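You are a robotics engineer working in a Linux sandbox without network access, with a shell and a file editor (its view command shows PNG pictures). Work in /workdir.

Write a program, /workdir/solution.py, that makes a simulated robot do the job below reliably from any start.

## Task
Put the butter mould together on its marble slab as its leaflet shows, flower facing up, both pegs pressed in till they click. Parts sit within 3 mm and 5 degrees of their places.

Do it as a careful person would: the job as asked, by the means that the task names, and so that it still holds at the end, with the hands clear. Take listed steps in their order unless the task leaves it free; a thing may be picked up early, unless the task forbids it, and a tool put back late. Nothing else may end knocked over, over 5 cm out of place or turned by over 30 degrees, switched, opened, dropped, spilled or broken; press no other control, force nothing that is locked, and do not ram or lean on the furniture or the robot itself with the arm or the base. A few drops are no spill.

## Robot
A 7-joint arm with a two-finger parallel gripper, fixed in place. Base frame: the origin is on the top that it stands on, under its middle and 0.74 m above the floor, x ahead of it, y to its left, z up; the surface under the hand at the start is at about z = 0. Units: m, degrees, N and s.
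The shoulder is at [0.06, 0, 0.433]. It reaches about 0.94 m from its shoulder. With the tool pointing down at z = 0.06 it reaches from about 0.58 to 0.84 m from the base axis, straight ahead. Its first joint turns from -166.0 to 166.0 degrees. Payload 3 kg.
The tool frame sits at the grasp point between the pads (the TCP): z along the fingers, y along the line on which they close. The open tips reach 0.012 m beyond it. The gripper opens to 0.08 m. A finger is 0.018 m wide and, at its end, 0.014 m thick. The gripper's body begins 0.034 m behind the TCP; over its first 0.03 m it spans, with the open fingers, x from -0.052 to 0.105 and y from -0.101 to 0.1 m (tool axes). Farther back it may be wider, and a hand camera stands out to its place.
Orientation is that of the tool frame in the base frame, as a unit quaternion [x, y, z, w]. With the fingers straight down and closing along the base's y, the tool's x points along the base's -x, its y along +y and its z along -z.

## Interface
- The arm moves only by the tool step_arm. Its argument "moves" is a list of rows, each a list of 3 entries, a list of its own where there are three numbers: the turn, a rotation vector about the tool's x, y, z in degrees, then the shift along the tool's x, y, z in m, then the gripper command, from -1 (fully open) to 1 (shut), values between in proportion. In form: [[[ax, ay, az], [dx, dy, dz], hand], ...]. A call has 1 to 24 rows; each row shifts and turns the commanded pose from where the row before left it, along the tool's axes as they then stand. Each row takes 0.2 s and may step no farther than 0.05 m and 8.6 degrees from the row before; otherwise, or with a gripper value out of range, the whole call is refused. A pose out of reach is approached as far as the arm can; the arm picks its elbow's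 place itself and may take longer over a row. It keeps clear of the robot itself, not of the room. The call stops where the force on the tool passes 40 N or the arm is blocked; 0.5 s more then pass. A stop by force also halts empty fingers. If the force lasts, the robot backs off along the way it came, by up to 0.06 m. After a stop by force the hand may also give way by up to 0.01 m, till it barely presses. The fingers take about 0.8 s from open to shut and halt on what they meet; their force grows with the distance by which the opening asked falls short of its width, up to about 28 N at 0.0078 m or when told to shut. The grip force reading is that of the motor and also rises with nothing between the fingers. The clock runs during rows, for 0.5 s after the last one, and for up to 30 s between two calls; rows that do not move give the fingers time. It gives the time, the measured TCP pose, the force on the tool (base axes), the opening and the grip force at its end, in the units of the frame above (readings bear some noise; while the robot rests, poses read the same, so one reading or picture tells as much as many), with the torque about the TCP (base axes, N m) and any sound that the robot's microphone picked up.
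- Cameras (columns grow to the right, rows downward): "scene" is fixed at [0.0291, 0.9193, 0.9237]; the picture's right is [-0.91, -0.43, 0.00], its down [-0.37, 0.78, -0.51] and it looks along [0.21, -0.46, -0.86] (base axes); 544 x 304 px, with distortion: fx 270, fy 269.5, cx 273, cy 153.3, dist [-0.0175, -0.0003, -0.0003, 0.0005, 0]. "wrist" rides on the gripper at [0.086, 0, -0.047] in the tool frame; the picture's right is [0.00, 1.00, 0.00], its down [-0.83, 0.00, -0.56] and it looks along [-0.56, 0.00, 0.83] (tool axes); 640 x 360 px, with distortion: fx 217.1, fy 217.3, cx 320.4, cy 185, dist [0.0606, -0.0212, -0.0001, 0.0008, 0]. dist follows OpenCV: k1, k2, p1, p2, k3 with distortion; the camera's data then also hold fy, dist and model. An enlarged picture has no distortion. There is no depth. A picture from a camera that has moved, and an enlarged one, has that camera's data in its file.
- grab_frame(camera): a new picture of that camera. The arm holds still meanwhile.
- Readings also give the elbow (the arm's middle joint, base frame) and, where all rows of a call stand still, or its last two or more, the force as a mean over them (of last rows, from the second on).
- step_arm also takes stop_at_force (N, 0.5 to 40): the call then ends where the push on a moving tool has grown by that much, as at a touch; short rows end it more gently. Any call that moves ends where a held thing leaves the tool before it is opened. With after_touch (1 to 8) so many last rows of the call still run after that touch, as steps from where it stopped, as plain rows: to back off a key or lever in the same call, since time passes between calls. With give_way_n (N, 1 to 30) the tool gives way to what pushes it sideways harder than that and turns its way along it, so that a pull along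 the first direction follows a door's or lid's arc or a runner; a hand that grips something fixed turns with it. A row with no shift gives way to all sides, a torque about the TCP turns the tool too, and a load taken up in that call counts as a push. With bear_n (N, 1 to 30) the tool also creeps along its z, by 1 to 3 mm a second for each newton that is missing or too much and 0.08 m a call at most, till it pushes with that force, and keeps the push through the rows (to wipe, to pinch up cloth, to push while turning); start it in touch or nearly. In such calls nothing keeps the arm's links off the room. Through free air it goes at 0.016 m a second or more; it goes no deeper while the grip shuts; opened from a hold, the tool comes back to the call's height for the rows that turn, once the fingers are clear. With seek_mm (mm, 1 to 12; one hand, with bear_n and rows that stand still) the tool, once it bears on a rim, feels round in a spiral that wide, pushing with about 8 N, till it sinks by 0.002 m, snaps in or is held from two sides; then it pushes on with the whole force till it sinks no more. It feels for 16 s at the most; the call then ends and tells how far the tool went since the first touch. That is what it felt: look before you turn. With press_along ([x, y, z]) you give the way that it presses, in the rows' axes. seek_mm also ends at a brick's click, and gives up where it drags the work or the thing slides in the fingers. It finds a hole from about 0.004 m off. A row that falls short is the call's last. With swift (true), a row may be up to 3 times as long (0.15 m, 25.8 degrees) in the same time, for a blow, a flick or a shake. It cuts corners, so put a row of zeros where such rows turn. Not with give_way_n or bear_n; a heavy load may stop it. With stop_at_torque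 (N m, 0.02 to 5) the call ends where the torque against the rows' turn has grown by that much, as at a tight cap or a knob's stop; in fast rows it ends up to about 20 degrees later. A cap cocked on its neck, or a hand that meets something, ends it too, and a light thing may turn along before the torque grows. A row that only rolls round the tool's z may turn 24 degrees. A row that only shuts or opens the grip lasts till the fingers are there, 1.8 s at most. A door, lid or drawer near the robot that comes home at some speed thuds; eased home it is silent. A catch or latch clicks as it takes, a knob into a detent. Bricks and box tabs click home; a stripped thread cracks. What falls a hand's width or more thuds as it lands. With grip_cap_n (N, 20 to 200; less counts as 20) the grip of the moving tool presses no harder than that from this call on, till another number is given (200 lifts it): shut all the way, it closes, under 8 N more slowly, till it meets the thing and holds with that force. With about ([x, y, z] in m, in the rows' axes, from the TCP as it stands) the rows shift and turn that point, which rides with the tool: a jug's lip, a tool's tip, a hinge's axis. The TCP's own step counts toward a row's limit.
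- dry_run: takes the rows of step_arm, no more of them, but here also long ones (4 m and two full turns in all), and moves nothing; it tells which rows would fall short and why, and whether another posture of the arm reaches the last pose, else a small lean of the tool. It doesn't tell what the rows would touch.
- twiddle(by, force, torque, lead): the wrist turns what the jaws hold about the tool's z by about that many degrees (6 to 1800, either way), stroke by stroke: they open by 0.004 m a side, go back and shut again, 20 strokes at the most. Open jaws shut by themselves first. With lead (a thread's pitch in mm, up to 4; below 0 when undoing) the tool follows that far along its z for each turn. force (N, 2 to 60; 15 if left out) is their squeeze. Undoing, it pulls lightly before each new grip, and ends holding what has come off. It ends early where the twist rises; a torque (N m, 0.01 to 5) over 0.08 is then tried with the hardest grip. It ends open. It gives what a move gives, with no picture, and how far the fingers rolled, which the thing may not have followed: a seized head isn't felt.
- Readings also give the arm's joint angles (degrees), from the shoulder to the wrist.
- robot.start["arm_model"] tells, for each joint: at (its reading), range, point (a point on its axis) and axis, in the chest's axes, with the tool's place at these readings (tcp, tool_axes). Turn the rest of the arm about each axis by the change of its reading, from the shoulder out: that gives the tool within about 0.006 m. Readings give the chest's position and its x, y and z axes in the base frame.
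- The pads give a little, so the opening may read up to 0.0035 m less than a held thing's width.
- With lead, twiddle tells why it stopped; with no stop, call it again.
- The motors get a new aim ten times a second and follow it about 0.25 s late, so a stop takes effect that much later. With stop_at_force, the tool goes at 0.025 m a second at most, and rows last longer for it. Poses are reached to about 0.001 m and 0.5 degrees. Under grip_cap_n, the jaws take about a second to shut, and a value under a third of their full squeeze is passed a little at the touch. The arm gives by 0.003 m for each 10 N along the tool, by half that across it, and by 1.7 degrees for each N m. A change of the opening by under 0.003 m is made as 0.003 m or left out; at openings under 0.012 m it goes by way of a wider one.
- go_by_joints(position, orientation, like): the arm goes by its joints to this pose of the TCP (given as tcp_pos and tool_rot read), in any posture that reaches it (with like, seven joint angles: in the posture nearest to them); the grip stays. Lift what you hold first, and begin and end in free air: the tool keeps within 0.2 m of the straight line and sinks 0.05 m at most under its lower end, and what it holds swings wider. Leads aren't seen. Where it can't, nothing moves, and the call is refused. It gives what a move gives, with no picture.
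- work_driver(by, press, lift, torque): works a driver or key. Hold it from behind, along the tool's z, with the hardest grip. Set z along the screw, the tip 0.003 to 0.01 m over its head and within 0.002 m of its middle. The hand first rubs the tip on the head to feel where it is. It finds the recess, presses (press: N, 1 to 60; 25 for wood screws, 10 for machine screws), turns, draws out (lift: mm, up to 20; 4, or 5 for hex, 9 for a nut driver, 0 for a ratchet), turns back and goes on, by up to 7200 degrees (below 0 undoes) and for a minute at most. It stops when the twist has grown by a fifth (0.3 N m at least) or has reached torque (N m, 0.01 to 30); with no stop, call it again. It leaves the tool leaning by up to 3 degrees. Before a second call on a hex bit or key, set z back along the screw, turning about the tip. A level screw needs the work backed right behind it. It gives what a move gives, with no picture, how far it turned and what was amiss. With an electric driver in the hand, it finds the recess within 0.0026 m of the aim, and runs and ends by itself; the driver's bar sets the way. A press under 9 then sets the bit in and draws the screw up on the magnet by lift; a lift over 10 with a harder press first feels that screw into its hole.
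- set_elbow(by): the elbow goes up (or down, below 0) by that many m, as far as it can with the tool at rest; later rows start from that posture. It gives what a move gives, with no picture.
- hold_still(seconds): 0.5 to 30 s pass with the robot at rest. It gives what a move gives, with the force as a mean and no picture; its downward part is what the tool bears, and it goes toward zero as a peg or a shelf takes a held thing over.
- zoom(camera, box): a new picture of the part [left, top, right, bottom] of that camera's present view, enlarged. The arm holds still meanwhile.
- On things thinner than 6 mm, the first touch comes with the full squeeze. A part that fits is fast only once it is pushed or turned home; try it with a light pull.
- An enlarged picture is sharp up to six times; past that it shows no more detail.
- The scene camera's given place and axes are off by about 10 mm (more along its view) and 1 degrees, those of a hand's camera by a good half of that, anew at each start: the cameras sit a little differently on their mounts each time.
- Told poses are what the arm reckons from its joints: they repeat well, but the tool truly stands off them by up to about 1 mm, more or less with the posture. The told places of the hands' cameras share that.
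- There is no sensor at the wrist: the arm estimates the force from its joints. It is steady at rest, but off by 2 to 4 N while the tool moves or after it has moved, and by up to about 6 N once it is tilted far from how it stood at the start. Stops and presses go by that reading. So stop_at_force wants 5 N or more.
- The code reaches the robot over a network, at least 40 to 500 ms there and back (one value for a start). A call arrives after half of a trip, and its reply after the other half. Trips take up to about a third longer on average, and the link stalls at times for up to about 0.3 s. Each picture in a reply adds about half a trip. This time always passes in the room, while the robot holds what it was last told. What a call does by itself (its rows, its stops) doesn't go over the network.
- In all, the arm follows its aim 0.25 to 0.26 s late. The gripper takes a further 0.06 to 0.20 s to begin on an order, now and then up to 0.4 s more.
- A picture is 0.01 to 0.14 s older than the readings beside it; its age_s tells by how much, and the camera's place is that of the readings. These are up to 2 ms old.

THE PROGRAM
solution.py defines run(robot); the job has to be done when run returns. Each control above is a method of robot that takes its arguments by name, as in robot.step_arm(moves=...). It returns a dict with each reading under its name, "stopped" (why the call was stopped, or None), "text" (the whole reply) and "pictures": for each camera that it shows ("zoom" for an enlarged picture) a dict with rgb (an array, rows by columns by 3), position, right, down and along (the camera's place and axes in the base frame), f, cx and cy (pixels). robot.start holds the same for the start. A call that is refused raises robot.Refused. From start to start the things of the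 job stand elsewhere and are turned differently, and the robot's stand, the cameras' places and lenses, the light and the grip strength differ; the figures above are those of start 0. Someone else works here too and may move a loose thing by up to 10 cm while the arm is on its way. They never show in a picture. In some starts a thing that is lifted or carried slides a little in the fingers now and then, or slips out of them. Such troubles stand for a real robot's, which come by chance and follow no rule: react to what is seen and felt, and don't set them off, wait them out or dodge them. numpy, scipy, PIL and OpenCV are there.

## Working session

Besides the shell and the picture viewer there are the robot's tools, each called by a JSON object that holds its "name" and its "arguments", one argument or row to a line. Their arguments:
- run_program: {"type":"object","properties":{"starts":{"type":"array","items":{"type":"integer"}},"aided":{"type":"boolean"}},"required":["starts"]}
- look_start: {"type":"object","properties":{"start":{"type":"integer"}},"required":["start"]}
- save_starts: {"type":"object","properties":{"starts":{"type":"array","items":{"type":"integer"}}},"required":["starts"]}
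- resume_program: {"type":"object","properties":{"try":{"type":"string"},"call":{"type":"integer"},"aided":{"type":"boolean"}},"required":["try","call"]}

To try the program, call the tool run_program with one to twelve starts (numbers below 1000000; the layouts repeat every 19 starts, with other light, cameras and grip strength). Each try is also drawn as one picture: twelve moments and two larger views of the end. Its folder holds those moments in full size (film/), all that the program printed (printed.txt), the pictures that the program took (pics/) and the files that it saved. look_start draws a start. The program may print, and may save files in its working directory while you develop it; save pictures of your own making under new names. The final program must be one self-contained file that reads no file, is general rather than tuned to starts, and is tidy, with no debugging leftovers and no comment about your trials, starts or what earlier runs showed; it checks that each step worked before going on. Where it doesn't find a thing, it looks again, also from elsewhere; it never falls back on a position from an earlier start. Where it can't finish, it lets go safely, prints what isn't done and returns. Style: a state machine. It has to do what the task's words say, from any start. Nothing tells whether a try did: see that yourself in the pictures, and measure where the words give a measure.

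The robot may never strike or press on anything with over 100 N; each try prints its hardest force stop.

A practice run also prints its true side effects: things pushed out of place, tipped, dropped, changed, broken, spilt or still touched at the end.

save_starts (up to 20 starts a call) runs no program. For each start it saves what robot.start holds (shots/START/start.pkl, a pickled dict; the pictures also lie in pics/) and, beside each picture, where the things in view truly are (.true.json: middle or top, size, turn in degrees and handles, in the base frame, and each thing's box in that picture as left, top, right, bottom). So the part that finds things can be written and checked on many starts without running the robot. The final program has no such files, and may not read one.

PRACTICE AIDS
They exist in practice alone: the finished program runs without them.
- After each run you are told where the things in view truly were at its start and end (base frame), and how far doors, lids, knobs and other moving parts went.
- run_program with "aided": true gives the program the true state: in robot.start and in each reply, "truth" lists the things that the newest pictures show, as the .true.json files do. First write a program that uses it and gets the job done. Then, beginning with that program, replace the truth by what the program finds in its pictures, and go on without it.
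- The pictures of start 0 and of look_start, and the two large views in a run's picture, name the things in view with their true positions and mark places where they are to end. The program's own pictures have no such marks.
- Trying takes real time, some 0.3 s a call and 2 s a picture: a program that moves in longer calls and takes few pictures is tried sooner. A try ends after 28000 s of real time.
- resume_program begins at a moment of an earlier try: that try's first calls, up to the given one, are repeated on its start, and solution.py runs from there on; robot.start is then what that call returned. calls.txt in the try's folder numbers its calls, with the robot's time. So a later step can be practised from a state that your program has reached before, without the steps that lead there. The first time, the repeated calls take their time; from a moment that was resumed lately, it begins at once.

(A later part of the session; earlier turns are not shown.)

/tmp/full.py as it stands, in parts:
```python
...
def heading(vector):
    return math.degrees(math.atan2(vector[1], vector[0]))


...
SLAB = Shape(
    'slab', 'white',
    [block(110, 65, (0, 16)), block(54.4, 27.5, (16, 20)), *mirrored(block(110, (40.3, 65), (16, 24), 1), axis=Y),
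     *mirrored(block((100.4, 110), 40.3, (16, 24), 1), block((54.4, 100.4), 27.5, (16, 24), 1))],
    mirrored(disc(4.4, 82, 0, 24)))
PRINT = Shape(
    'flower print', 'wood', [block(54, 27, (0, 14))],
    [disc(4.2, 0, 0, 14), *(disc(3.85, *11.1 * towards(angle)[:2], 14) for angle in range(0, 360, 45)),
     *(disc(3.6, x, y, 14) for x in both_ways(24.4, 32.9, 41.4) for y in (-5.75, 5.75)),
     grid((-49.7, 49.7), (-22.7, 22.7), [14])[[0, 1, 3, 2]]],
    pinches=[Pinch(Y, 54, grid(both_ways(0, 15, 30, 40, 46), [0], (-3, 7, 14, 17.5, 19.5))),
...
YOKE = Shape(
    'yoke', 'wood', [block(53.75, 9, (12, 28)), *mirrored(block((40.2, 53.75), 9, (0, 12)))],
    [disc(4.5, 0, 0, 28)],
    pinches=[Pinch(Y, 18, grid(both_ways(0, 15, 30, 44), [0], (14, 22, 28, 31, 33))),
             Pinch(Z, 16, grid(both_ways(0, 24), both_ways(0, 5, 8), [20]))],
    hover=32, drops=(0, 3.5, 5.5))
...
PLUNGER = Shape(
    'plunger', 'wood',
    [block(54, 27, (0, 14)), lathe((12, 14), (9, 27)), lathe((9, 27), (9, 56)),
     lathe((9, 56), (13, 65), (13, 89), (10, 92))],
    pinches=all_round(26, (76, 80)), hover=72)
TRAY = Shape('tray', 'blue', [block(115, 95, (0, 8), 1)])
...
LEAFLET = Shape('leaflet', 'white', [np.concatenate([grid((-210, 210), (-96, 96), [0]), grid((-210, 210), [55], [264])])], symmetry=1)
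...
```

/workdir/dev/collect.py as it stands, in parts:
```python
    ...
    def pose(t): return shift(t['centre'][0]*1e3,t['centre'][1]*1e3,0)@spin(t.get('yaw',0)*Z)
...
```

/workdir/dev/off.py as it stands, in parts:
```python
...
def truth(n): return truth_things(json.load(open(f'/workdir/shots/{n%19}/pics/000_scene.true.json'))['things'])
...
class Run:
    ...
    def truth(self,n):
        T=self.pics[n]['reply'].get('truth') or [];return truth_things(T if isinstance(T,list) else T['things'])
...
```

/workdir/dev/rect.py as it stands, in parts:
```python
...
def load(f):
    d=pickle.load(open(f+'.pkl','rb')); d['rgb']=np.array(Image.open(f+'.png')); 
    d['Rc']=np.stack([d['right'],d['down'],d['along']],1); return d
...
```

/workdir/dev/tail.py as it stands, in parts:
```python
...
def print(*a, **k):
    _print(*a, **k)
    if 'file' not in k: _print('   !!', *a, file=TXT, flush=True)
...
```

View /workdir/start0/pics/000_scene.png

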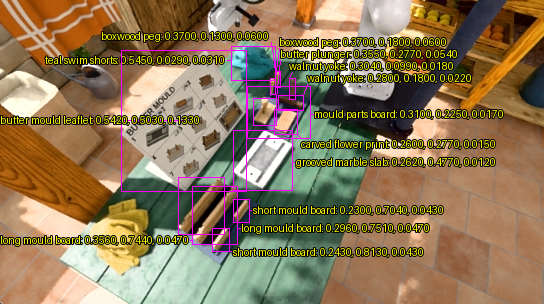

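```bash
cd /workdir && ls runs | tail -30; cat runs/022_start7/log.txt | cut -c1-260 | head -80; echo ------; cat runs/021_start6/log.txt | cut -c1-260 | head -70
```

```text
003_start7
004_start6
005_start1
006_start6
007_start6
008_start6
009_start6
010_start6
011_start6
012_start6
013_start6
014_start6
015_start6
016_start6
017_start6
018_start0
018_start1
018_start3
018_start4
019_start0
019_start1
019_start13
019_start14
019_start18
019_start4
019_start7
019_start9
020_start1
021_start6
022_start7
SURVEY #0 t=0 real=0
      slab 330.5 179.5 2.0 yaw 90.5 tilt 0.1 [err [ 1.5 -5.5  2. ] 0 truetilt 0]
   (survey took 6 s cpu)
CALIBRATE #37 t=52 real=172
      slab 329.5 183.1 0.1 yaw 90.1 tilt 0.0 [err [ 0.5 -1.9  0.1] 0 truetilt 0]
      leaflet 539.4 177.5 3.0 yaw -90.2 tilt 0.2 [err [-0.3 -2.1  2. ] -0 truetilt 0]
      tray 301.1 459.4 0.1 yaw 86.5 tilt 0.2 [err [ 1.1 -1.6 -4.9] -0 truetilt 0]
      tray 309.0 -76.5 0.2 yaw 89.7 tilt 0.1 [err [ -1.   -1.5 -12.8] -0 truetilt 0]
   mount [-2.5  0.9 -0.8] [-0.23, 0.6, 0.34] cast [-0.05000000074505806, 0.0, 0.019999999552965164] unknown 67 leads [280 -60  34] [320 470  34] [ -60 -110   34] [530 640  34]
   (calibrate took 14 s cpu)
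SEARCH #78 t=132 real=408
      flower print 259.9 -23.9 8.2 yaw 89.9 tilt 0.5 [err [ 0.  -0.9  0.2] -0 truetilt 0]
      yoke 279.7 -170.9 7.6 yaw -0.0 tilt 0.1 [err [-0.3 -0.9 -0.4] -0 truetilt 0]
      yoke 279.9 -121.0 7.7 yaw 0.0 tilt 0.3 [err [-0.1 -1.  -0.3] 0 truetilt 0]
      peg 369.7 -120.6 7.8 yaw 0.2 tilt 0.3 [err [-0.2 -0.8  0.3] 0 truetilt 0]
      peg 369.4 -170.9 7.8 yaw 1.2 tilt 0.3 [err [-0.3 -0.9  0.3] 0 truetilt 0]
      plunger 398.6 -34.0 7.7 yaw 91.7 tilt 0.3 [err [-0.1 -1.  -0.3] -0 truetilt 0]
   (search took 15 s cpu)
SEARCH #101 t=170 real=509
      flower print 259.9 -23.9 8.2 yaw 89.9 tilt 0.5 [err [ 0.  -0.9  0.2] -0 truetilt 0]
      long board 300.4 459.7 7.9 yaw 86.8 tilt 0.0 [err [ 0.5 -1.3 -0.1] -0 truetilt 0]
      long board 360.2 456.4 7.8 yaw -93.2 tilt 0.1 [err [ 0.2 -1.6 -0.2] -0 truetilt 0]
      short board 237.5 408.2 7.9 yaw 86.7 tilt 0.0 [err [ 0.5 -0.8 -0.1] -0 truetilt 0]
      short board 242.1 518.7 8.8 yaw 86.6 tilt 1.8 [err [ 0.1 -0.6  0.7] -0 truetilt 0]
      yoke 279.7 -170.9 7.6 yaw -0.0 tilt 0.1 [err [-0.3 -0.9 -0.4] -0 truetilt 0]
      yoke 279.9 -121.0 7.7 yaw 0.0 tilt 0.3 [err [-0.1 -1.  -0.3] 0 truetilt 0]
      peg 369.7 -120.6 7.8 yaw 0.2 tilt 0.3 [err [-0.2 -0.8  0.3] 0 truetilt 0]
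      peg 369.4 -170.9 7.8 yaw 1.2 tilt 0.3 [err [-0.3 -0.9  0.3] 0 truetilt 0]
      plunger 398.6 -34.0 7.7 yaw 91.7 tilt 0.3 [err [-0.1 -1.  -0.3] -0 truetilt 0]
   (search took 21 s cpu)
CHOOSE #122 t=217 real=697
   plan flower print cost 3.1 hold [ 0.   0.  19.5] tilt 10 w 54 drop 0 seat q [  9.  37.  -6. 155. 131.  19. -38.] [ 55.  36. -10. 155.  16.  -4. -60.]
APPROACH #122 t=217 real=697
      flower print 260.9 -24.1 8.4 yaw 89.9 tilt 0.3 [err [ 0.9 -1.1  0.4] -0 truetilt 0]
GRIP #130 t=250 real=796
   width 53.0 q [ 14.  37.  -9. 156. 130.  21. -36.]
BRING #134 t=259 real=828
   #136 go_by_joints REFUSED it found no way there; nothing moved
   !! bring: it found no way there; nothing moved
RECOVER #136 t=260 real=840
CHOOSE #136 t=260 real=840
   plan flower print cost 0.4 hold [ 0.   0.  19.5] tilt 10 w 54 drop 0 seat q [  4.  19.   0. 165. 116.  11. -22.] [ 55.  36. -10. 155.  16.  -4. -60.]
BRING #136 t=260 real=841
   #138 go_by_joints REFUSED it found no way there; nothing moved
   !! bring: it found no way there; nothing moved
RECOVER #138 t=262 real=850
CHOOSE #138 t=262 real=850
   plan flower print cost 0.4 hold [ 0.   0.  19.5] tilt 10 w 54 drop 0 seat q [  5.  19.  -0. 165. 116.  12. -22.] [ 55.  36. -10. 155.  16.  -4. -60.]
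BRING #138 t=262 real=851
   #140 go_by_joints REFUSED it found no way there; nothing moved
   !! bring: it found no way there; nothing moved
RECOVER #140 t=264 real=860
CHOOSE #140 t=264 real=860
   plan flower print cost 0.4 hold [ 0.   0.  19.5] tilt 10 w 54 drop 0 seat q [  5.  19.  -0. 165. 116.  12. -22.] [ 55.  36. -10. 155.  16.  -4. -60.]
BRING #140 t=264 real=860
   #142 go_by_joints REFUSED it found no way there; nothing moved
   !! bring: it found no way there; nothing moved
RECOVER #142 t=266 real=871
CHOOSE #142 t=266 real=871
   plan flower print cost 0.4 hold [ 0.   0.  19.5] tilt 10 w 54 drop 0 seat q [  5.  19.  -0. 165. 116.  12. -22.] [ 55.  36. -10. 155.  16.  -4. -60.]
BRING #142 t=266 real=871
   #144 go_by_joints REFUSED it found no way there; nothing moved
   !! bring: it found no way there; nothing moved
RECOVER #144 t=268 real=881
CHOOSE #144 t=268 real=881
   plan flower print cost 0.4 hold [ 0.   0.  19.5] tilt 10 w 54 drop 0 seat q [  5.  19.  -0. 165. 116.  12. -22.] [ 55.  36. -10. 155.  16.  -4. -60.]
BRING #144 t=268 real=881
   #146 go_by_joints REFUSED it found no way there; nothing moved
   !! bring: it found no way there; nothing moved
RECOVER #146 t=270 real=890
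CHOOSE #146 t=270 real=890
   plan flower print cost 0.4 hold [ 0.   0.  19.5] tilt 10 w 54 drop 0 seat q [  5.  19.  -0. 165. 116.  12. -22.] [ 55.  36. -10. 155.  16.  -4. -60.]
BRING #146 t=270 real=890
   #148 go_by_joints REFUSED it found no way there; nothing moved
   !! bring: it found no way there; nothing moved
RECOVER #148 t=271 real=900
CHOOSE #148 t=271 real=900
   plan flower print cost 0.4 hold [ 0.   0.  19.5] tilt 10 w 54 drop 0 seat q [  5.  19.  -0. 165. 116.  12. -22.] [ 55.  36. -10. 155.  16.  -4. -60.]
BRING #148 t=271 real=900
Traceback (most recent call last):
------
SURVEY #0 t=0
   #3 posture off [ 50.8   2.3   0.9 124.7   0.2  65.5   9.4] [ 33.9   2.4  18.  124.6  -0.6  65.6  10.2]
      slab 315.7 473.8 11.0 yaw 90.1 tilt 0.2 [err [ 5.7 -6.3 11. ] 0 truetilt 0]
   (survey took 5 s cpu)
CALIBRATE #37 t=38
   #48 posture off [  43.4   -0.7    7.   133.8    0.2   41.8 -109.8] [  52.6   -0.7   -2.2  133.8    0.1   41.9 -109.5]
      slab 309.7 480.8 0.1 yaw 90.0 tilt 0.1 [err [-0.3  0.8  0.1] -0 truetilt 0]
      leaflet 537.2 497.5 2.1 yaw 94.8 tilt 0.1 [err [-0.7  1.9  3.1] -0 truetilt 0]
      tray 309.6 225.8 0.3 yaw 89.9 tilt 0.1 [err [ -0.4   0.8 -12.7] -0 truetilt 0]
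      tray 308.8 738.1 0.1 yaw 89.6 tilt 0.0 [err [-1.2  0.1 -4.9] -0 truetilt 0]
   mount [ 4.7 -0.  11.3] [-0.12, 0.46, 0.09] cast [-0.029999999329447746, 0.0, -0.009999999776482582] unknown 27 leads [290 680  34] [300 250  34] [-100  610   34] [670 170  34] [ 480 -120   34]
   (calibrate took 15 s cpu)
SEARCH #83 t=112
      short board 248.6 683.8 7.9 yaw 89.5 tilt 0.0 [err [-0.4  0.8 -0.1] -1 truetilt 0]
      short board 302.0 700.1 8.3 yaw 89.6 tilt 0.6 [err [53.3 17.4  0.3] -0 truetilt 0]
      peg 316.7 676.4 5.5 yaw -0.3 tilt 1.1 [err [-54.2 496.8  -2. ] 0 truetilt 0]
      peg 351.6 673.1 5.9 yaw -0.3 tilt 3.4 [err [-21.1 491.4  -1.7] 0 truetilt 0]
   (search took 17 s cpu)
SEARCH #104 t=137
   #117 posture off [ 50.5  -5.    1.1 143.6 -11.4  59.  -71.9] [ 42.4  -5.1   9.2 143.7 -10.6  58.9 -72.7]
      short board 248.6 683.8 7.9 yaw 89.5 tilt 0.0 [err [-0.4  0.8 -0.1] -1 truetilt 0]
      short board 302.0 700.1 8.3 yaw 89.6 tilt 0.6 [err [53.3 17.4  0.3] -0 truetilt 0]
      peg 316.7 676.4 5.5 yaw -0.3 tilt 1.1 [err [-54.2 496.8  -2. ] 0 truetilt 0]
      peg 351.6 673.1 5.9 yaw -0.3 tilt 3.4 [err [-21.1 491.4  -1.7] 0 truetilt 0]
      flower print 259.8 277.7 8.0 yaw 90.0 tilt 0.4 [err [-0.1  0.8  0. ] 0 truetilt 0]
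      plunger 354.7 277.7 7.8 yaw 90.0 tilt 0.1 [err [-0.3  0.7 -0.2] 0 truetilt 0]
      yoke 279.5 180.1 7.4 yaw -0.2 tilt 1.1 [err [-0.4  0.3 -0.6] -0 truetilt 0]
      yoke 279.7 130.4 7.8 yaw 0.0 tilt 0.8 [err [-0.3  0.5 -0.3] 0 truetilt 0]
   (search took 12 s cpu)
SEARCH #127 t=183
   #130 posture off [ 59.9   0.9  23.6 128.6  16.8  49.  -21.5] [ 53.1   1.1  30.5 128.4  16.4  49.3 -21.2]
   #146 go_by_joints REFUSED it found no way there; nothing moved
   !! search: it found no way there; nothing moved
RECOVER #146 t=218
CHOOSE #146 t=218
   plan flower print cost 2.1 hold [40.   0.  17.5] tilt 10 w 54 drop 2 seat q [ 66.  38.  -7. 145.  -7.   6. -22.] [ 67.  49.  -2. 107.  -5.  33. -20.]
APPROACH #146 t=218
      flower print 259.6 277.9 7.6 yaw 90.1 tilt 0.8 [err [-0.5  0.9 -0.4] 0 truetilt 0]
GRIP #152 t=225
   width 53.3 q [ 66.  38.  -7. 146. -10.   4. -20.]
BRING #156 t=231
ALIGN #159 t=235
   #162 sup 0.83 0.97 off [ 0.4 -0.8 34.6] [0.4 0.9 0.1] hold [39.6 -0.1 17.2] 9.3 slab 309.4 480.8 0.1 yaw 89.9 tilt 0.0 [err [-0.7  1.3 -0.3] -0 truetilt 1] [err [-0.6  0.8  0.1] -0 truetilt 0]
   #166 sup 0.81 0.95 off [-0.2  0.3 14.2] [0.1 0.  0. ] hold [39.6 -0.1 17.2] 9.3 slab 309.4 480.8 -0.0 yaw 89.9 tilt 0.1 [err [-1.   0.5  0.2] -0 truetilt 0] [err [-0.6  0.7 -0. ] -0 truetilt 0]
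INSERT #166 t=241
   ends [ 0.   0.3 -0.4] [ 0.   1.  -0.7] q [ 65.  49.  -0. 108.  -8.  32. -18.]
RELEASE #167 t=244
VERIFY #169 t=247
   !! check flower print [0.1 0.5 0.5] 0.6 0.83
CHOOSE #171 t=248
SEARCH #171 t=248
   #174 posture off [ 82.3  -0.6 -46.5 143.4  -3.7  41.3 -66. ] [ 74.8  -0.4 -39.1 143.3  -3.1  41.4 -66.4]
      short board 248.6 683.8 7.9 yaw 89.5 tilt 0.0 [err [-0.4  0.8 -0.1] -1 truetilt 0]
      short board 302.0 700.1 8.3 yaw 89.6 tilt 0.6 [err [53.3 17.4  0.3] -0 truetilt 0]
      peg 316.7 676.4 5.5 yaw -0.3 tilt 1.1 [err [-54.2 496.8  -2. ] 0 truetilt 0]
      peg 351.6 673.1 5.9 yaw -0.3 tilt 3.4 [err [-21.1 491.4  -1.7] 0 truetilt 0]
      plunger 354.7 277.7 7.8 yaw 90.0 tilt 0.1 [err [-0.3  0.7 -0.2] 0 truetilt 0]
      yoke 279.5 180.1 7.4 yaw -0.2 tilt 1.1 [err [-0.4  0.3 -0.6] -0 truetilt 0]
      yoke 279.7 130.4 7.8 yaw 0.0 tilt 0.8 [err [-0.3  0.5 -0.3] 0 truetilt 0]
SEARCH #192 t=273
   #205 posture off [  -9.4    1.6  -19.9  140.1    0.9   38.4 -120. ] [ -21.6    1.4   -7.7  140.3    0.6   38.2 -119.5]
   #212 posture off [ -7.3  -4.1  -4.9 146.9  -0.2  37.2   5.9] [-13.8  -4.2   1.8 147.1   0.4  36.8   5.6]
      short board 248.6 683.8 7.9 yaw 89.5 tilt 0.0 [err [-0.4  0.8 -0.1] -1 truetilt 0]
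      short board 302.0 700.1 8.3 yaw 89.6 tilt 0.6 [err [53.3 17.4  0.3] -0 truetilt 0]
      peg 316.7 676.4 5.5 yaw -0.3 tilt 1.1 [err [-54.2 496.8  -2. ] 0 truetilt 0]
      peg 351.6 673.1 5.9 yaw -0.3 tilt 3.4 [err [-21.1 491.4  -1.7] 0 truetilt 0]
      plunger 354.7 277.7 7.8 yaw 90.0 tilt 0.1 [err [-0.3  0.7 -0.2] 0 truetilt 0]
      yoke 279.5 180.1 7.4 yaw -0.2 tilt 1.1 [err [-0.4  0.3 -0.6] -0 truetilt 0]
      yoke 279.7 130.4 7.8 yaw 0.0 tilt 0.8 [err [-0.3  0.5 -0.3] 0 truetilt 0]
CHOOSE #217 t=307
```

```bash
cd /workdir && cat runs/022_start7/calls.txt | cut -c1-160 | head -130
```

```text
1 0.9 s step_arm
2 2.1 s step_arm
3 4.1 s go_by_joints
4 6.8 s go_by_joints
5 8.7 s step_arm
6 10.1 s hold_still
7 10.6 s grab_frame
8 11.9 s step_arm
9 14.8 s go_by_joints
10 16.7 s step_arm
11 18.1 s hold_still
12 18.5 s grab_frame
13 19.8 s step_arm
14 22.6 s go_by_joints
15 24.5 s step_arm
16 26.0 s hold_still
17 26.4 s grab_frame
18 27.7 s step_arm
19 29.8 s go_by_joints
20 31.0 s step_arm
21 32.4 s hold_still
22 32.8 s grab_frame
23 34.2 s step_arm
24 36.2 s go_by_joints
25 37.3 s step_arm
26 38.8 s hold_still
27 39.2 s grab_frame
28 40.5 s step_arm
29 42.6 s go_by_joints
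30 43.8 s step_arm
31 45.2 s hold_still
32 45.7 s grab_frame
33 47.1 s step_arm
34 49.2 s go_by_joints
35 50.4 s step_arm
36 51.8 s hold_still
37 52.2 s grab_frame
38 59.7 s step_arm
39 62.0 s go_by_joints
40 64.3 s go_by_joints
41 66.7 s go_by_joints
42 68.9 s go_by_joints
43 70.1 s step_arm
44 71.5 s hold_still
45 71.9 s zoom
46 73.2 s step_arm
47 75.3 s go_by_joints
48 77.3 s go_by_joints
49 79.4 s go_by_joints
50 80.6 s step_arm
51 82.0 s hold_still
52 82.3 s zoom
53 83.7 s step_arm
54 85.7 s go_by_joints
55 86.9 s step_arm
56 88.3 s hold_still
57 88.7 s zoom
58 102.5 s step_arm
59 104.7 s go_by_joints
60 106.8 s go_by_joints
61 108.9 s go_by_joints
62 110.2 s step_arm
63 111.6 s hold_still
64 112.0 s zoom
65 113.5 s step_arm
66 115.4 s go_by_joints
67 117.2 s go_by_joints
68 118.4 s step_arm
69 119.8 s hold_still
70 120.1 s zoom
71 121.5 s step_arm
72 123.6 s go_by_joints
73 125.7 s go_by_joints
74 127.7 s go_by_joints
75 129.8 s go_by_joints
76 131.0 s step_arm
77 132.4 s hold_still
78 132.9 s zoom
79 135.1 s step_arm
80 137.5 s go_by_joints
81 139.7 s go_by_joints
82 142.0 s go_by_joints
83 144.3 s go_by_joints
84 146.6 s go_by_joints
85 148.8 s go_by_joints
86 149.9 s step_arm
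87 151.3 s hold_still
88 151.8 s zoom
89 153.1 s step_arm
90 155.0 s go_by_joints
91 156.2 s step_arm
92 157.6 s hold_still
93 158.0 s zoom
94 159.3 s step_arm
95 161.5 s go_by_joints
96 163.6 s go_by_joints
97 165.8 s go_by_joints
98 167.9 s go_by_joints
99 169.0 s step_arm
100 170.4 s hold_still
101 170.8 s zoom
102 187.0 s step_arm
103 189.2 s go_by_joints
104 191.3 s go_by_joints
105 193.4 s go_by_joints
106 195.6 s go_by_joints
107 197.7 s go_by_joints
108 198.8 s step_arm
109 200.3 s hold_still
110 200.7 s zoom
111 202.0 s step_arm
112 203.9 s go_by_joints
113 205.8 s go_by_joints
114 207.0 s step_arm
115 208.4 s hold_still
116 208.9 s zoom
117 210.2 s step_arm
118 212.5 s go_by_joints
119 214.6 s go_by_joints
120 215.8 s step_arm
121 217.2 s hold_still
122 217.6 s zoom
123 240.3 s step_arm
124 241.4 s step_arm
125 243.5 s go_by_joints
126 245.5 s go_by_joints
127 247.5 s go_by_joints
128 248.7 s step_arm
129 250.1 s hold_still
130 250.5 s zoom
```

```bash
cd /workdir/dev && cat > v0.py <<'E'
from off import *
for n in range(19):
    T=truth(n)
    print(n,' | '.join('%s %.0f,%.0f/%.0f'%(t.shape.name[:4],*t.pose[:2,3],heading(t.pose[:3,0])) for t in T if t.shape in (SLAB,PRINT,PLUNGER,LEAFLET,TRAY,YOKE)))
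E
python v0.py; time python u5.py
```

```text
0 slab 262,477/-96 | yoke 280,180/0 | yoke 304,99/-70 | flow 260,277/-90 | plun 355,277/-90 | leaf 542,503/-93 | tray 310,225/-90
1 slab 253,133/-87 | yoke 219,-163/0 | yoke 219,-213/0 | flow 199,-66/-90 | plun 294,-66/-90 | tray 242,396/-92 | leaf 486,121/-89
2 slab 310,480/-90 | yoke 270,180/2 | yoke 271,130/2 | flow 247,277/-88 | plun 342,280/-88 | tray 298,226/-88 | leaf 536,474/-91
3 slab 325,-78/-128 | yoke 113,-283/-45 | yoke 78,-318/-45 | flow 168,-200/-135 | plun 235,-267/-135 | leaf 490,-269/-138 | tray 166,-272/-135
4 slab 365,-59/146 | yoke 113,-272/-42 | yoke 80,-309/-42 | flow 163,-187/-132 | plun 234,-250/-132 | tray 527,88/-135 | leaf 542,-225/-136
5 slab 292,175/-87 | yoke 280,-120/0 | yoke 280,-170/0 | flow 260,-23/-90 | plun 355,-23/-90 | leaf 544,162/-91 | tray 310,-75/-90
6 slab 310,480/-90 | yoke 280,180/0 | yoke 280,130/0 | flow 260,277/-90 | plun 355,277/-90 | tray 310,225/-90 | leaf 538,496/-85
7 slab 329,185/90 | yoke 280,-120/0 | yoke 280,-170/0 | flow 260,-23/-90 | plun 399,-33/92 | leaf 540,180/-90 | tray 300,461/-93
8 slab 287,385/-86 | yoke 280,80/0 | yoke 280,30/0 | flow 260,177/-90 | plun 367,199/25 | tray 283,650/-93
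9 slab 303,-123/38 | yoke 78,-318/-45 | yoke 42,-354/-45 | flow 132,-235/-135 | plun 232,-322/45 | tray 495,82/-130 | leaf 474,-290/-135
10 slab 365,-50/-138 | yoke 148,-247/-45 | yoke 113,-283/-45 | flow 203,-165/-135 | plun 270,-232/-135 | tray 558,150/-138 | leaf 548,-214/-135
11 slab 302,376/-86 | yoke 280,80/0 | yoke 280,30/0 | flow 260,177/-90 | plun 355,177/-90 | leaf 540,364/-86 | tray 310,125/-90 | tray 290,637/-100
12 slab 311,179/-85 | yoke 280,-120/0 | yoke 280,-170/0 | flow 260,-23/-90 | plun 399,-28/-85 | tray 310,-75/-90 | leaf 537,275/-89
13 slab 314,-124/-137 | yoke 78,-318/-45 | yoke 31,-381/68 | flow 132,-235/-135 | plun 199,-303/-135 | leaf 420,-340/-137 | tray 131,-308/-135 | tray 491,53/-135
14 slab 280,303/-5 | yoke 289,-19/7 | yoke 295,-68/7 | flow 257,75/-83 | plun 364,143/-81 | tray 308,536/-95 | leaf 540,280/-90
15 slab 293,-131/133 | yoke 78,-318/-45 | yoke 42,-354/-45 | flow 132,-235/-135 | plun 240,-278/163 | tray 131,-308/-135 | leaf 474,-290/-135
16 slab 346,-86/-135 | yoke 113,-283/-45 | yoke 74,-351/4 | flow 168,-200/-135 | plun 252,-267/32 | tray 166,-272/-135 | leaf 522,-249/-131
17 slab 310,480/-90 | yoke 280,180/0 | yoke 280,130/0 | flow 260,277/-90 | plun 358,251/180 | tray 310,225/-90 | leaf 538,492/-89
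18 slab 279,-48/124 | yoke 45,-269/-48 | yoke 1,-310/135 | flow 105,-190/-138 | plun 185,-270/-127 | leaf 417,-278/-136 | tray 99,-262/-138
0 0.5s fl2 3^350 1^85|lo0 2^144 3^140|lo0 2^146 2^127|sh0 2^146 2^193|sh2 2^146 3^195|yo2 2^144 2^151|yo3 2^174 3^225|pe2 2^170 2^214|pe2 2^179 2^213|pl0 2^178 2^231
1 0.8s flowe NONE|lo1 2^350 2^126|lo2 2^147 3^157|sh2 2^147 3^194|sh2 2^146 3^195|yo3 4^197 5^210|yo5 4^247 6^258|pe4 2^173 3^219|pe5 2^181 2^214|pl2 1^170 2^228
2 0.3s fl2 3^350 2^85|lo0 2^140 2^134|lo1 2^146 2^127|sh0 2^159 2^211|sh2 2^146 3^196|yo3 3^168 2^159|yo3 3^173 3^177|pe3 2^173 2^223|pe2 3^178 2^238|pl0 1^178 2^231
3 0.5s fl5 4^350 3^212|lo1 3^138 3^259|lo2 1^146 3^252|sh2 2^146 2^186|sh2 2^147 2^191|yo2 3^146 3^193|yo4 4^173 3^151|pe3 2^192 1^214|pe4 3^178 2^234|pl1 2^175 2^236
4 0.6s fl5 4^350 3^160|lo1 2^140 2^202|lo2 2^146 2^270|sh0 2^146 3^197|sh2 1^146 2^185|yo2 3^161 3^227|yo5 2^184 3^199|pe2 2^173 3^213|pe4 1^178 1^214|pl2 1^178 2^221
5 0.7s fl4 2^350 2^95|lo1 2^139 3^278|lo1 2^147 2^241|sh1 2^147 3^189|sh2 1^147 2^195|yo3 3^162 3^218|yo4 3^173 4^170|pe2 2^190 3^222|pe4 2^178 2^214|pl1 2^175 2^243
6 0.4s fl2 3^350 1^85|lo0 2^148 3^136|lo1 2^146 2^126|sh1 1^146 3^183|sh2 2^147 2^184|yo2 3^143 2^170|yo3 3^173 3^185|pe2 2^173 2^214|pe3 2^178 2^214|pl0 2^178 2^234
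7 0.7s fl3 3^350 2^88|lo0 2^139 3^176|lo1 1^147 2^137|sh1 1^146 2^176|sh2 1^146 4^185|yo2 2^169 4^211|yo3 2^173 4^182|pe2 2^184 2^226|pe3 2^178 2^213|pl1 2^178 2^234
8 0.9s fl4 4^350 3^163|lo0 2^156 2^127|lo1 2^147 2^126|sh0 2^146 3^177|sh0 1^146 2^189|yo3 3^146 3^171|yo4 3^173 4^196|pe2 2^173 2^214|pe3 1^179 2^213|pl0 2^178 2^274
9 0.4s fl3 3^350 3^97|lo1 3^148 3^230|lo2 1^146 3^136|sh2 2^146 3^177|sh1 2^147 3^181|yo2 1^143 2^203|yo4 2^173 2^208|pe3 2^173 2^225|pe4 3^178 2^213|pl2 2^177 2^228
10 0.6s fl4 2^350 2^105|lo0 2^143 3^242|lo1 1^146 2^155|sh1 2^147 3^177|sh2 1^147 2^195|yo2 3^170 3^266|yo3 3^173 4^167|pe2 2^189 2^230|pe4 2^178 2^214|pl1 1^175 2^226
     [  43.   30.  -15.  157.  132.   10. -102.] [280.  30.  71.] [np.float64(30.0), np.float64(30.0), np.float64(30.0), np.float64(30.0), np.float64(24.0), np.float64(24.0)]
     [ 64.  25.  -1. 133.   1.  22.  58.] [296. 458. 152.] [np.float64(30.0), np.float64(30.0), np.float64(30.0), np.float64(30.0), np.float64(30.0), np.float64(25.0)]
11 1.3s fl3 2^350 2^130|lo0 3^138 2^152|lo1 2^147 2^127|sh0 2^146 3^181|sh0 1^146 2^176|yo3 3^147 4^163|yo4 3^173 NOWAY|pe2 2^173 2^213|pe3 1^179 2^214|pl0 2^179 2^231
12 0.5s fl3 3^350 2^95|lo1 2^145 3^215|lo1 1^147 3^217|sh1 2^146 2^177|sh1 1^147 3^195|yo2 2^171 3^227|yo3 3^173 2^151|pe2 2^182 3^213|pe4 1^178 2^214|pl1 2^182 2^235
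13 0.5s fl4 4^350 3^197|lo1 2^139 3^256|lo1 1^147 3^212|sh1 2^146 3^202|sh2 1^147 3^191|yo2 3^155 4^281|yo3 3^212 2^185|pe3 1^170 3^260|pe4 2^178 2^213|pl1 2^178 2^236
14 0.6s fl4 4^350 3^119|lo1 2^161 2^189|lo1 2^147 3^282|sh0 2^147 2^179|sh0 1^147 2^180|yo3 3^167 3^175|yo4 3^174 4^210|pe2 1^173 2^214|pe3 2^178 2^248|pl1 1^179 3^235
15 0.8s fl3 4^350 2^191|lo1 1^139 2^242|lo2 2^147 3^270|sh0 2^146 2^180|sh2 1^147 3^202|yo2 3^147 3^174|yo4 2^173 4^199|pe2 2^173 3^217|pe5 2^178 3^240|pl2 3^179 2^231
16 0.5s fl4 4^350 2^161|lo1 3^164 3^248|lo1 1^146 2^152|sh1 2^146 3^198|sh2 1^146 3^194|yo2 2^146 3^236|yo3 3^173 3^172|pe2 2^180 2^227|pe4 1^179 2^214|pl1 2^178 2^233
17 0.5s fl1 3^350 1^85|lo0 2^139 3^127|lo1 2^146 2^126|sh0 2^146 3^180|sh1 2^146 2^182|yo2 2^171 2^151|yo3 3^173 3^210|pe2 2^173 2^214|pe3 2^178 3^225|pl1 2^178 2^239
18 0.7s fl6 4^350 2^147|lo2 2^138 3^216|lo2 2^146 3^216|sh1 2^146 2^187|sh2 1^143 3^185|yo3 3^157 3^176|yo4 4^179 4^221|pe3 4^178 2^214|pe5 2^180 4^230|pl3 3^207 2^223
real	4m48.691s
user	4m32.378s
sys	0m14.569s
```

```bash
cd /workdir/dev && cat > v1.py <<'E'
import pickle,numpy as np
from scipy.spatial.transform import Rotation as R
np.set_printoptions(precision=2,suppress=True,linewidth=200)
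for run in ('022_start7','021_start6'):
    L=pickle.load(open(f'/workdir/runs/{run}/log.pkl','rb'))
    out={}
    for a,b in zip(L,L[1:]):
        if 'tcp_pos' not in a['reply'] or 'tcp_pos' not in b['reply']: continue
        d=np.linalg.norm(np.subtract(a['reply']['tcp_pos'],b['reply']['tcp_pos']))*1e3
        ang=np.degrees((R.from_quat(a['reply']['tool_rot']).inv()*R.from_quat(b['reply']['tool_rot'])).magnitude())
        noop=b['call']=='step_arm' and len(b['args']['moves'])==1 and np.abs(b['args']['moves'][0][1]).max()<.002
        if b['call'] in('hold_still',) or noop:
            out.setdefault((a['call'],b['call']),[]).append((d,ang))
    for k,v in out.items(): print(run,k,len(v),np.median(v,0),np.max(v,0))
    e=[(np.linalg.norm(np.subtract(a['reply']['tcp_pos'],a['args']['position']))*1e3,np.degrees((R.from_quat(a['reply']['tool_rot']).inv()*R.from_quat(a['args']['orientation'])).magnitude())) for a in L if a['call']=='go_by_joints']
    print('gbj miss',np.median(e,0),np.max(e,0))
print([ (k,v) for k,v in L[6].items() if k!='pic'])
E
python v1.py | cut -c1-1500; ls ../runs/013_start6 ../runs/017_start6; cat ../runs/01[4-7]_start6/printed.txt | cut -c1-220 | head -90
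```

```text
022_start7 ('go_by_joints', 'step_arm') 19 [1.6  0.44] [3.26 0.81]
022_start7 ('step_arm', 'hold_still') 20 [0.1 0. ] [1.06 0.23]
022_start7 ('step_arm', 'step_arm') 8 [0. 0.] [0.41 0.24]
gbj miss [0.57 0.24] [1.18 0.39]
021_start6 ('go_by_joints', 'step_arm') 209 [1.49 0.49] [3.81 1.05]
021_start6 ('step_arm', 'hold_still') 213 [0.14 0.  ] [1.16 0.4 ]
021_start6 ('step_arm', 'step_arm') 8 [0. 0.] [0.22 0.49]
gbj miss [0.53 0.23] [2.11 0.51]
[('n', 7), ('call', 'grab_frame'), ('args', {'camera': 'wrist'}), ('reply', {'stopped': None, 'taken': '', 'truth': [{'name': 'grooved marble slab', 'centre': [0.31, 0.48, 0.012], 'size': [0.22, 0.13, 0.024], 'yaw': -90.0, 'tilt': 0, 'foot_top_z': [0.0, 0.024]}, {'name': 'long mould board', 'centre': [0.31, 0.738, 0.047], 'size': [0.2, 0.012, 0.078], 'yaw': -90.0, 'tilt': 0, 'foot_top_z': [0.008, 0.086]}, {'name': 'short mould board', 'centre': [0.25, 0.793, 0.043], 'size': [0.063, 0.01, 0.07], 'yaw': -90.0, 'tilt': 0, 'foot_top_z': [0.008, 0.078]}, {'name': 'walnut yoke', 'centre': [0.28, 0.18, 0.022], 'size': [0.018, 0.108, 0.028], 'yaw': -90.0, 'tilt': 0, 'foot_top_z': [0.008, 0.036]}, {'name': 'long mould board', 'centre': [0.37, 0.737, 0.047], 'size': [0.2, 0.012, 0.078], 'yaw': 90.0, 'tilt': 0, 'foot_top_z': [0.008, 0.086]}, {'name': 'short mould board', 'centre': [0.249, 0.683, 0.043], 'size': [0.063, 0.01, 0.07], 'yaw': -90.0, 'tilt': 0, 'foot_top_z': [0.008, 0.078]}, {'name': 'walnut yoke', 'centre': [0.28, 0.13, 0.022], 'size': [0.018, 0.108, 0.028], 'yaw': -90.0, 'tilt': 0, 'foot_top_z': [0.008, 0.036]}, {'name': 'carved flower print', 'centre': [0.26, 0.277, 0.015], 'size': [0.108, 0.054, 0.014], 'yaw': -90.0, 'tilt': 0, 'foot_top_z': [0.008, 0.022]}, {'name': 'butter plunger', 'centre': [0.355, 0.277, 0.054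], 'size': [0.108, 0.054, 0.092], 'yaw': -90.0, 'tilt': 0, 'foot_top_z': [0.008, 0.1]}, {'name': 'boxwood peg', 'centre': [0.37, 0.18, 0.06], 'size': [0.021, 0
../runs/013_start6:
calls.txt
film
film.png
peg1_done.pkl
peg1_done.png
peg1_done_0.pkl
peg1_done_0.png
peg1_done_1.pkl
peg1_done_1.png
peg1_down.pkl
peg1_down.png
peg1_down_0.pkl
peg1_down_0.png
peg1_down_1.pkl
peg1_down_1.png
peg1_grip.pkl
peg1_grip.png
peg1_grip_0.pkl
peg1_grip_0.png
peg1_grip_1.pkl
peg1_grip_1.png
peg1_hover.pkl
peg1_hover.png
peg1_hover_0.pkl
peg1_hover_0.png
peg1_hover_1.pkl
peg1_hover_1.png
peg2_done.pkl
peg2_done.png
peg2_done_0.pkl
peg2_done_0.png
peg2_done_1.pkl
peg2_done_1.png
peg2_down.pkl
peg2_down.png
peg2_down_0.pkl
peg2_down_0.png
peg2_down_1.pkl
peg2_down_1.png
peg2_grip.pkl
peg2_grip.png
peg2_grip_0.pkl
peg2_grip_0.png
peg2_grip_1.pkl
peg2_grip_1.png
peg2_hover.pkl
peg2_hover.png
peg2_hover_0.pkl
peg2_hover_0.png
peg2_hover_1.pkl
peg2_hover_1.png
pics
printed.txt
solution.py
yoke1_done.pkl
yoke1_done.png
yoke1_done_0.pkl
yoke1_done_0.png
yoke1_done_1.pkl
yoke1_done_1.png
yoke1_down.pkl
yoke1_down.png
yoke1_down_0.pkl
yoke1_down_0.png
yoke1_down_1.pkl
yoke1_down_1.png
yoke1_grip.pkl
yoke1_grip.png
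yoke1_grip_0.pkl
yoke1_grip_0.png
yoke1_grip_1.pkl
yoke1_grip_1.png
yoke1_hover.pkl
yoke1_hover.png
yoke1_hover_0.pkl
yoke1_hover_0.png
yoke1_hover_1.pkl
yoke1_hover_1.png
yoke2_done.pkl
yoke2_done.png
yoke2_done_0.pkl
yoke2_done_0.png
yoke2_done_1.pkl
yoke2_done_1.png
yoke2_down.pkl
yoke2_down.png
yoke2_down_0.pkl
yoke2_down_0.png
yoke2_down_1.pkl
yoke2_down_1.png
yoke2_grip.pkl
yoke2_grip.png
yoke2_grip_0.pkl
yoke2_grip_0.png
yoke2_grip_1.pkl
yoke2_grip_1.png
yoke2_hover.pkl
yoke2_hover.png
yoke2_hover_0.pkl
yoke2_hover_0.png
yoke2_hover_1.pkl
yoke2_hover_1.png

../runs/017_start6:
calls.txt
film
film.png
pics
printed.txt
solution.py
touch err [-0.4 -0.8 24.8] [ 0.1  0.3 -0.3] [309.6 397.2 149.8] F [0.1, 2.2, -1.2] T [-0.25, -0.11, -0.1] w 0.0 26.7 stopped in row 5: the force on the tool  
press [310.1 398.6 149.6] F [-0.7, 1.9, 1.8] T [-0.26, -0.12, -0.04] w 0.0 26.3  
press [310.  398.4 149.5] F [-0.9, 1.3, 6.5] T [-0.28, -0.1, -0.04] w 0.0 26.7  
press [310.3 399.7 148.3] F [-1.6, 1.0, 8.1] T [-0.32, -0.12, -0.05] w 0.0 26.6  
press [311.4 398.5 145.9] F [-2.1, 0.2, 7.8] T [-0.26, -0.05, -0.14] w 0.0 26.4  
press [311.4 398.8 143.8] F [-2.2, -0.4, 8.0] T [-0.18, -0.03, -0.21] w 0.0 27.2  
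press [311.  398.4 142. ] F [-0.9, 0.6, 8.2] T [-0.23, 0.1, -0.16] w 0.0 26.3  
press [311.3 398.7 139.6] F [-1.2, 0.1, 8.0] T [-0.2, 0.0, -0.14] w 0.0 26.7  
press [311.3 398.9 139.3] F [-3.0, -1.5, 12.5] T [-0.19, 0.05, -0.14] w 0.0 26.6  
press [310.9 399.2 139. ] F [-3.9, -2.4, 17.0] T [-0.19, 0.11, -0.14] w 0.0 26.8  
press [310.9 398.5 134.3] F [0.4, 1.0, 7.6] T [-0.12, -0.03, -0.08] w 0.0 26.0  {'heard': 'snap'}
press [311.1 399.4 133.1] F [-1.4, -0.4, 11.2] T [-0.18, 0.03, -0.06] w 0.0 27.1  
press [311.1 399.4 133.1] F [-1.5, -0.4, 15.6] T [-0.2, 0.04, -0.06] w 0.0 26.8  
press [311.1 399.5 133. ] F [-2.2, -1.7, 21.0] T [-0.24, 0.06, -0.05] w 0.0 26.7  
press [311.1 399.6 133. ] F [-3.3, -3.0, 26.5] T [-0.29, 0.07, -0.06] w 0.0 26.2  
press [311.1 399.7 133. ] F [-4.4, -5.4, 32.1] T [-0.31, 0.09, -0.06] w 0.0 26.9  
r_width: 0.0
grip_force: 26.9
joint angles: [74.1, 24.8, -12.9, 140.2, 20.2, 16.4, 42.6]
elbow: [0.1341, 0.1932, 0.6859]
joints allow a turn about the tool's z of: [110.0, -310.0]
chest position: [-0.0002, -0.0001, 0.4329]
chest axes: [[1.0, 0.0, 0.0004], [0.0, 1.0, 0.0005], [-0.0004, -0.0005, 1.0]]
None err [ -0.8  -1.6 -13. ] [ 0.2 -0.3  0.1] [309.2 396.4 187. ] F [0.5, -0.6, -0.7] T [0.01, -0.05, -0.11] w 0.0 26.4  
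touch err [ 0.5  0.8 33.3] [ 0.1  0.1 -0.3] [310.5 562.8 158.3] F [-0.9, 0.4, -0.7] T [-0.07, -0.01, -0.07] w 0.0 26.4 stopped in row 4: the force on the tool  
press [310.  563.1 157.9] F [-0.2, -0.2, 1.4] T [-0.15, 0.03, -0.12] w 0.0 26.2  
press [310.2 563.5 157.9] F [-0.5, -0.5, 4.1] T [-0.1, 0.06, -0.08] w 0.0 26.9  
press [310.4 563.6 157.8] F [-0.7, -1.0, 7.9] T [-0.12, 0.07, -0.08] w 0.0 26.2  
press [310.6 563.9 156.6] F [-1.0, -1.1, 9.3] T [-0.12, 0.0, -0.11] w 0.0 26.8  
press [310.7 563.5 154.2] F [-0.2, -0.8, 9.5] T [-0.14, 0.07, -0.05] w 0.0 27.0  
press [310.2 563.1 151.9] F [0.3, -1.4, 8.4] T [-0.06, 0.12, -0.01] w 0.0 26.7  
press [310.4 563.1 149.4] F [-0.4, -0.9, 8.8] T [-0.12, 0.05, 0.07] w 0.0 26.4  
press [310.1 563.  147.2] F [-1.3, -0.8, 9.1] T [-0.11, -0.05, 0.06] w 0.0 26.2  
press [310.  563.2 145.8] F [-1.1, -1.1, 9.3] T [-0.11, -0.05, 0.1] w 0.0 26.5  
press [310.1 563.4 144. ] F [-1.1, -1.2, 9.4] T [-0.16, -0.04, 0.09] w 0.0 26.6  
press [310.3 563.7 141.9] F [-1.4, -1.0, 10.0] T [-0.08, -0.12, 0.0] w 0.0 26.6  
press [310.4 563.8 141. ] F [-0.5, -1.3, 11.0] T [-0.11, 0.01, 0.04] w 0.0 25.9  
press [310.4 563.8 140.9] F [-0.4, -1.3, 15.2] T [-0.11, 0.02, 0.03] w 0.0 26.3  
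press [310.4 563.9 140.9] F [-1.4, -3.3, 19.6] T [-0.17, 0.04, 0.04] w 0.0 26.8  
press [310.5 564.  140.9] F [-3.4, -4.0, 23.6] T [-0.19, 0.09, 0.04] w 0.0 26.4  
press [310.6 564.2 140.8] F [-3.0, -7.2, 28.1] T [-0.27, 0.05, 0.06] w 0.0 26.2  
press [310.7 564.3 140.8] F [-3.9, -9.8, 33.4] T [-0.36, 0.07, 0.05] w 0.0 26.7  
per_width: 0.0
grip_force: 26.7
joint angles: [79.4, 38.9, -13.2, 110.4, 15.7, 32.4, 55.2]
elbow: [0.126, 0.2531, 0.6291]
joints allow a turn about the tool's z of: [90.0, -310.0]
chest position: [-0.0002, -0.0001, 0.4329]
chest axes: [[1.0, 0.0, 0.0003], [0.0, 1.0, 0.0006], [-0.0003, -0.0006, 1.0]]
None err [ -1.7  -1.7 -16.5] [ 0.5 -0.2  0.5] [308.3 560.3 183.5] F [-0.5, 2.2, -1.2] T [-0.22, -0.03, 0.06] w 0.0 26.6  
4/4 [ 0.3  0.  -0.1] [-0.0, -0.16, -0.16]
4/4 [0.4 0.  0. ] [-0.0, -0.16, -0.16]
4/4 [ 0.4  0.1 -0.3] [-0.0, -0.16, -0.16]
4/4 [ 0.5  0.2 -0.1] [-0.0, -0.16, -0.16]
4/0/4 [0.4 0.  0. ] [-0.0, -0.16, -0.16]
4/0/4 [ 0.1  0.2 -0.1] [-0.0, -0.16, -0.16]
4/0/4 [0.  0.3 0.4] [-0.0, -0.16, -0.16]
4/0/4 [ 0.3 -0.1 -0.3] [-0.0, -0.16, -0.16]
10/5x2 [-0.4  0.2  0.3] [-0.0, -0.16, -0.16]
10/5x2 [-0.2  0.  -0.1] [-0.0, -0.16, -0.16]
10/5x2 [ 0.  -0.3  0.1] [-0.0, -0.16, -0.16]
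10/5x2 [ 0.2 -0.4 -0.1] [-0.0, -0.16, -0.16]
corr [ 0.2 -0.4 -0.1] [-0.0, -0.16, -0.16]
corr [-0.5  0.8  0.1] [0.24, 0.41, -0.16]
corr [ 0.3 -0.6 -0.2] [-0.0, -0.16, 0.4]
corr [-0.4  0.7 -0.1] [-0.0, -0.16, -0.08]
corr [ 0.6 -0.2  0. ] [-0.0, -0.16, -0.08]
corr [0.3 0.  0.1] [-0.08, 0.41, 0.0]
corr [-0.4 -0.4 -0.2] [0.16, -0.32, 0.0]
corr [-0.4  0.3  0.5] [-0.08, 0.41, 0.0]
end [ 0.4 -0.4  0.2] [-0.32, -0.16, 0.0]
down [ 0.4 -0.1 -2.4] [ 0.4 -0.2 -2.4] [-0.32, -0.16, 0.0]
down [ 0.6 -0.4 -5.5] [ 0.4 -0.3 -5.4] [-0.32, -0.16, 0.0]
down [ 0.3 -0.2 -7.7] [ 0.3 -0.2 -7.4] [-0.32, -0.16, 0.0]
down [ 0.5 -0.1 -9.9] [ 0.5 -0.2 -9.8] [-0.32, -0.16, 0.0]
down [  0.5   0.2 -12.3] [  0.5   0.1 -12.4] [-0.32, -0.16, 0.0]
down [  0.6  -0.1 -14.9] [  0.6  -0.1 -14.8] [-0.32, -0.16, 0.0]
down [  0.8   0.  -17.2] [  0.8  -0.1 -17.3] [-0.32, -0.16, 0.0]
down [  0.7  -0.2 -20.3] [  0.8  -0.1 -20.1] [-0.32, -0.16, 0.0]
back [0.3 0.  0.2] [-0.16, -0.16, 0.0]
stopf [ 0.5 -0.2 -2.5] [ 0.4 -0.3 -2.5] [-0.08, -0.24, 0.0]
stopf [ 0.4 -0.3 -4.9] [ 0.3 -0.4 -4.7] [-0.08, -0.24, 0.0]
stopf [ 0.7  0.  -7.2] [ 0.6 -0.1 -7.2] [-0.08, -0.24, 0.0]
stopf [  0.8   0.2 -10.2] [  0.8   0.1 -10.1] [-0.08, -0.24, 0.0]
stopf [  0.9   0.4 -12.3] [  0.8   0.3 -12.3] [-0.08, -0.24, 0.0]
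stopf [  0.9   0.3 -15.2] [  0.8   0.2 -15.2] [-0.08, -0.24, 0.0]
stopf [  0.3   0.2 -17.5] [  0.3   0.3 -17.4] [-0.08, -0.24, 0.0]
stopf [  0.6  -0.2 -20.2] [  0.6   0.  -19.9] [-0.08, -0.24, 0.0]
None err [ 0.7  0.  19.8] [-0.1  0.  -0.1] [300.7 180.  209.8] F [0.4, 1.5, -0.2] T [-0.28, 0.1, -0.22] w 79.9 0.1  
4/4 [-0.2 -0.1 -0.3] [0.04, 0.04, 0.23]
```

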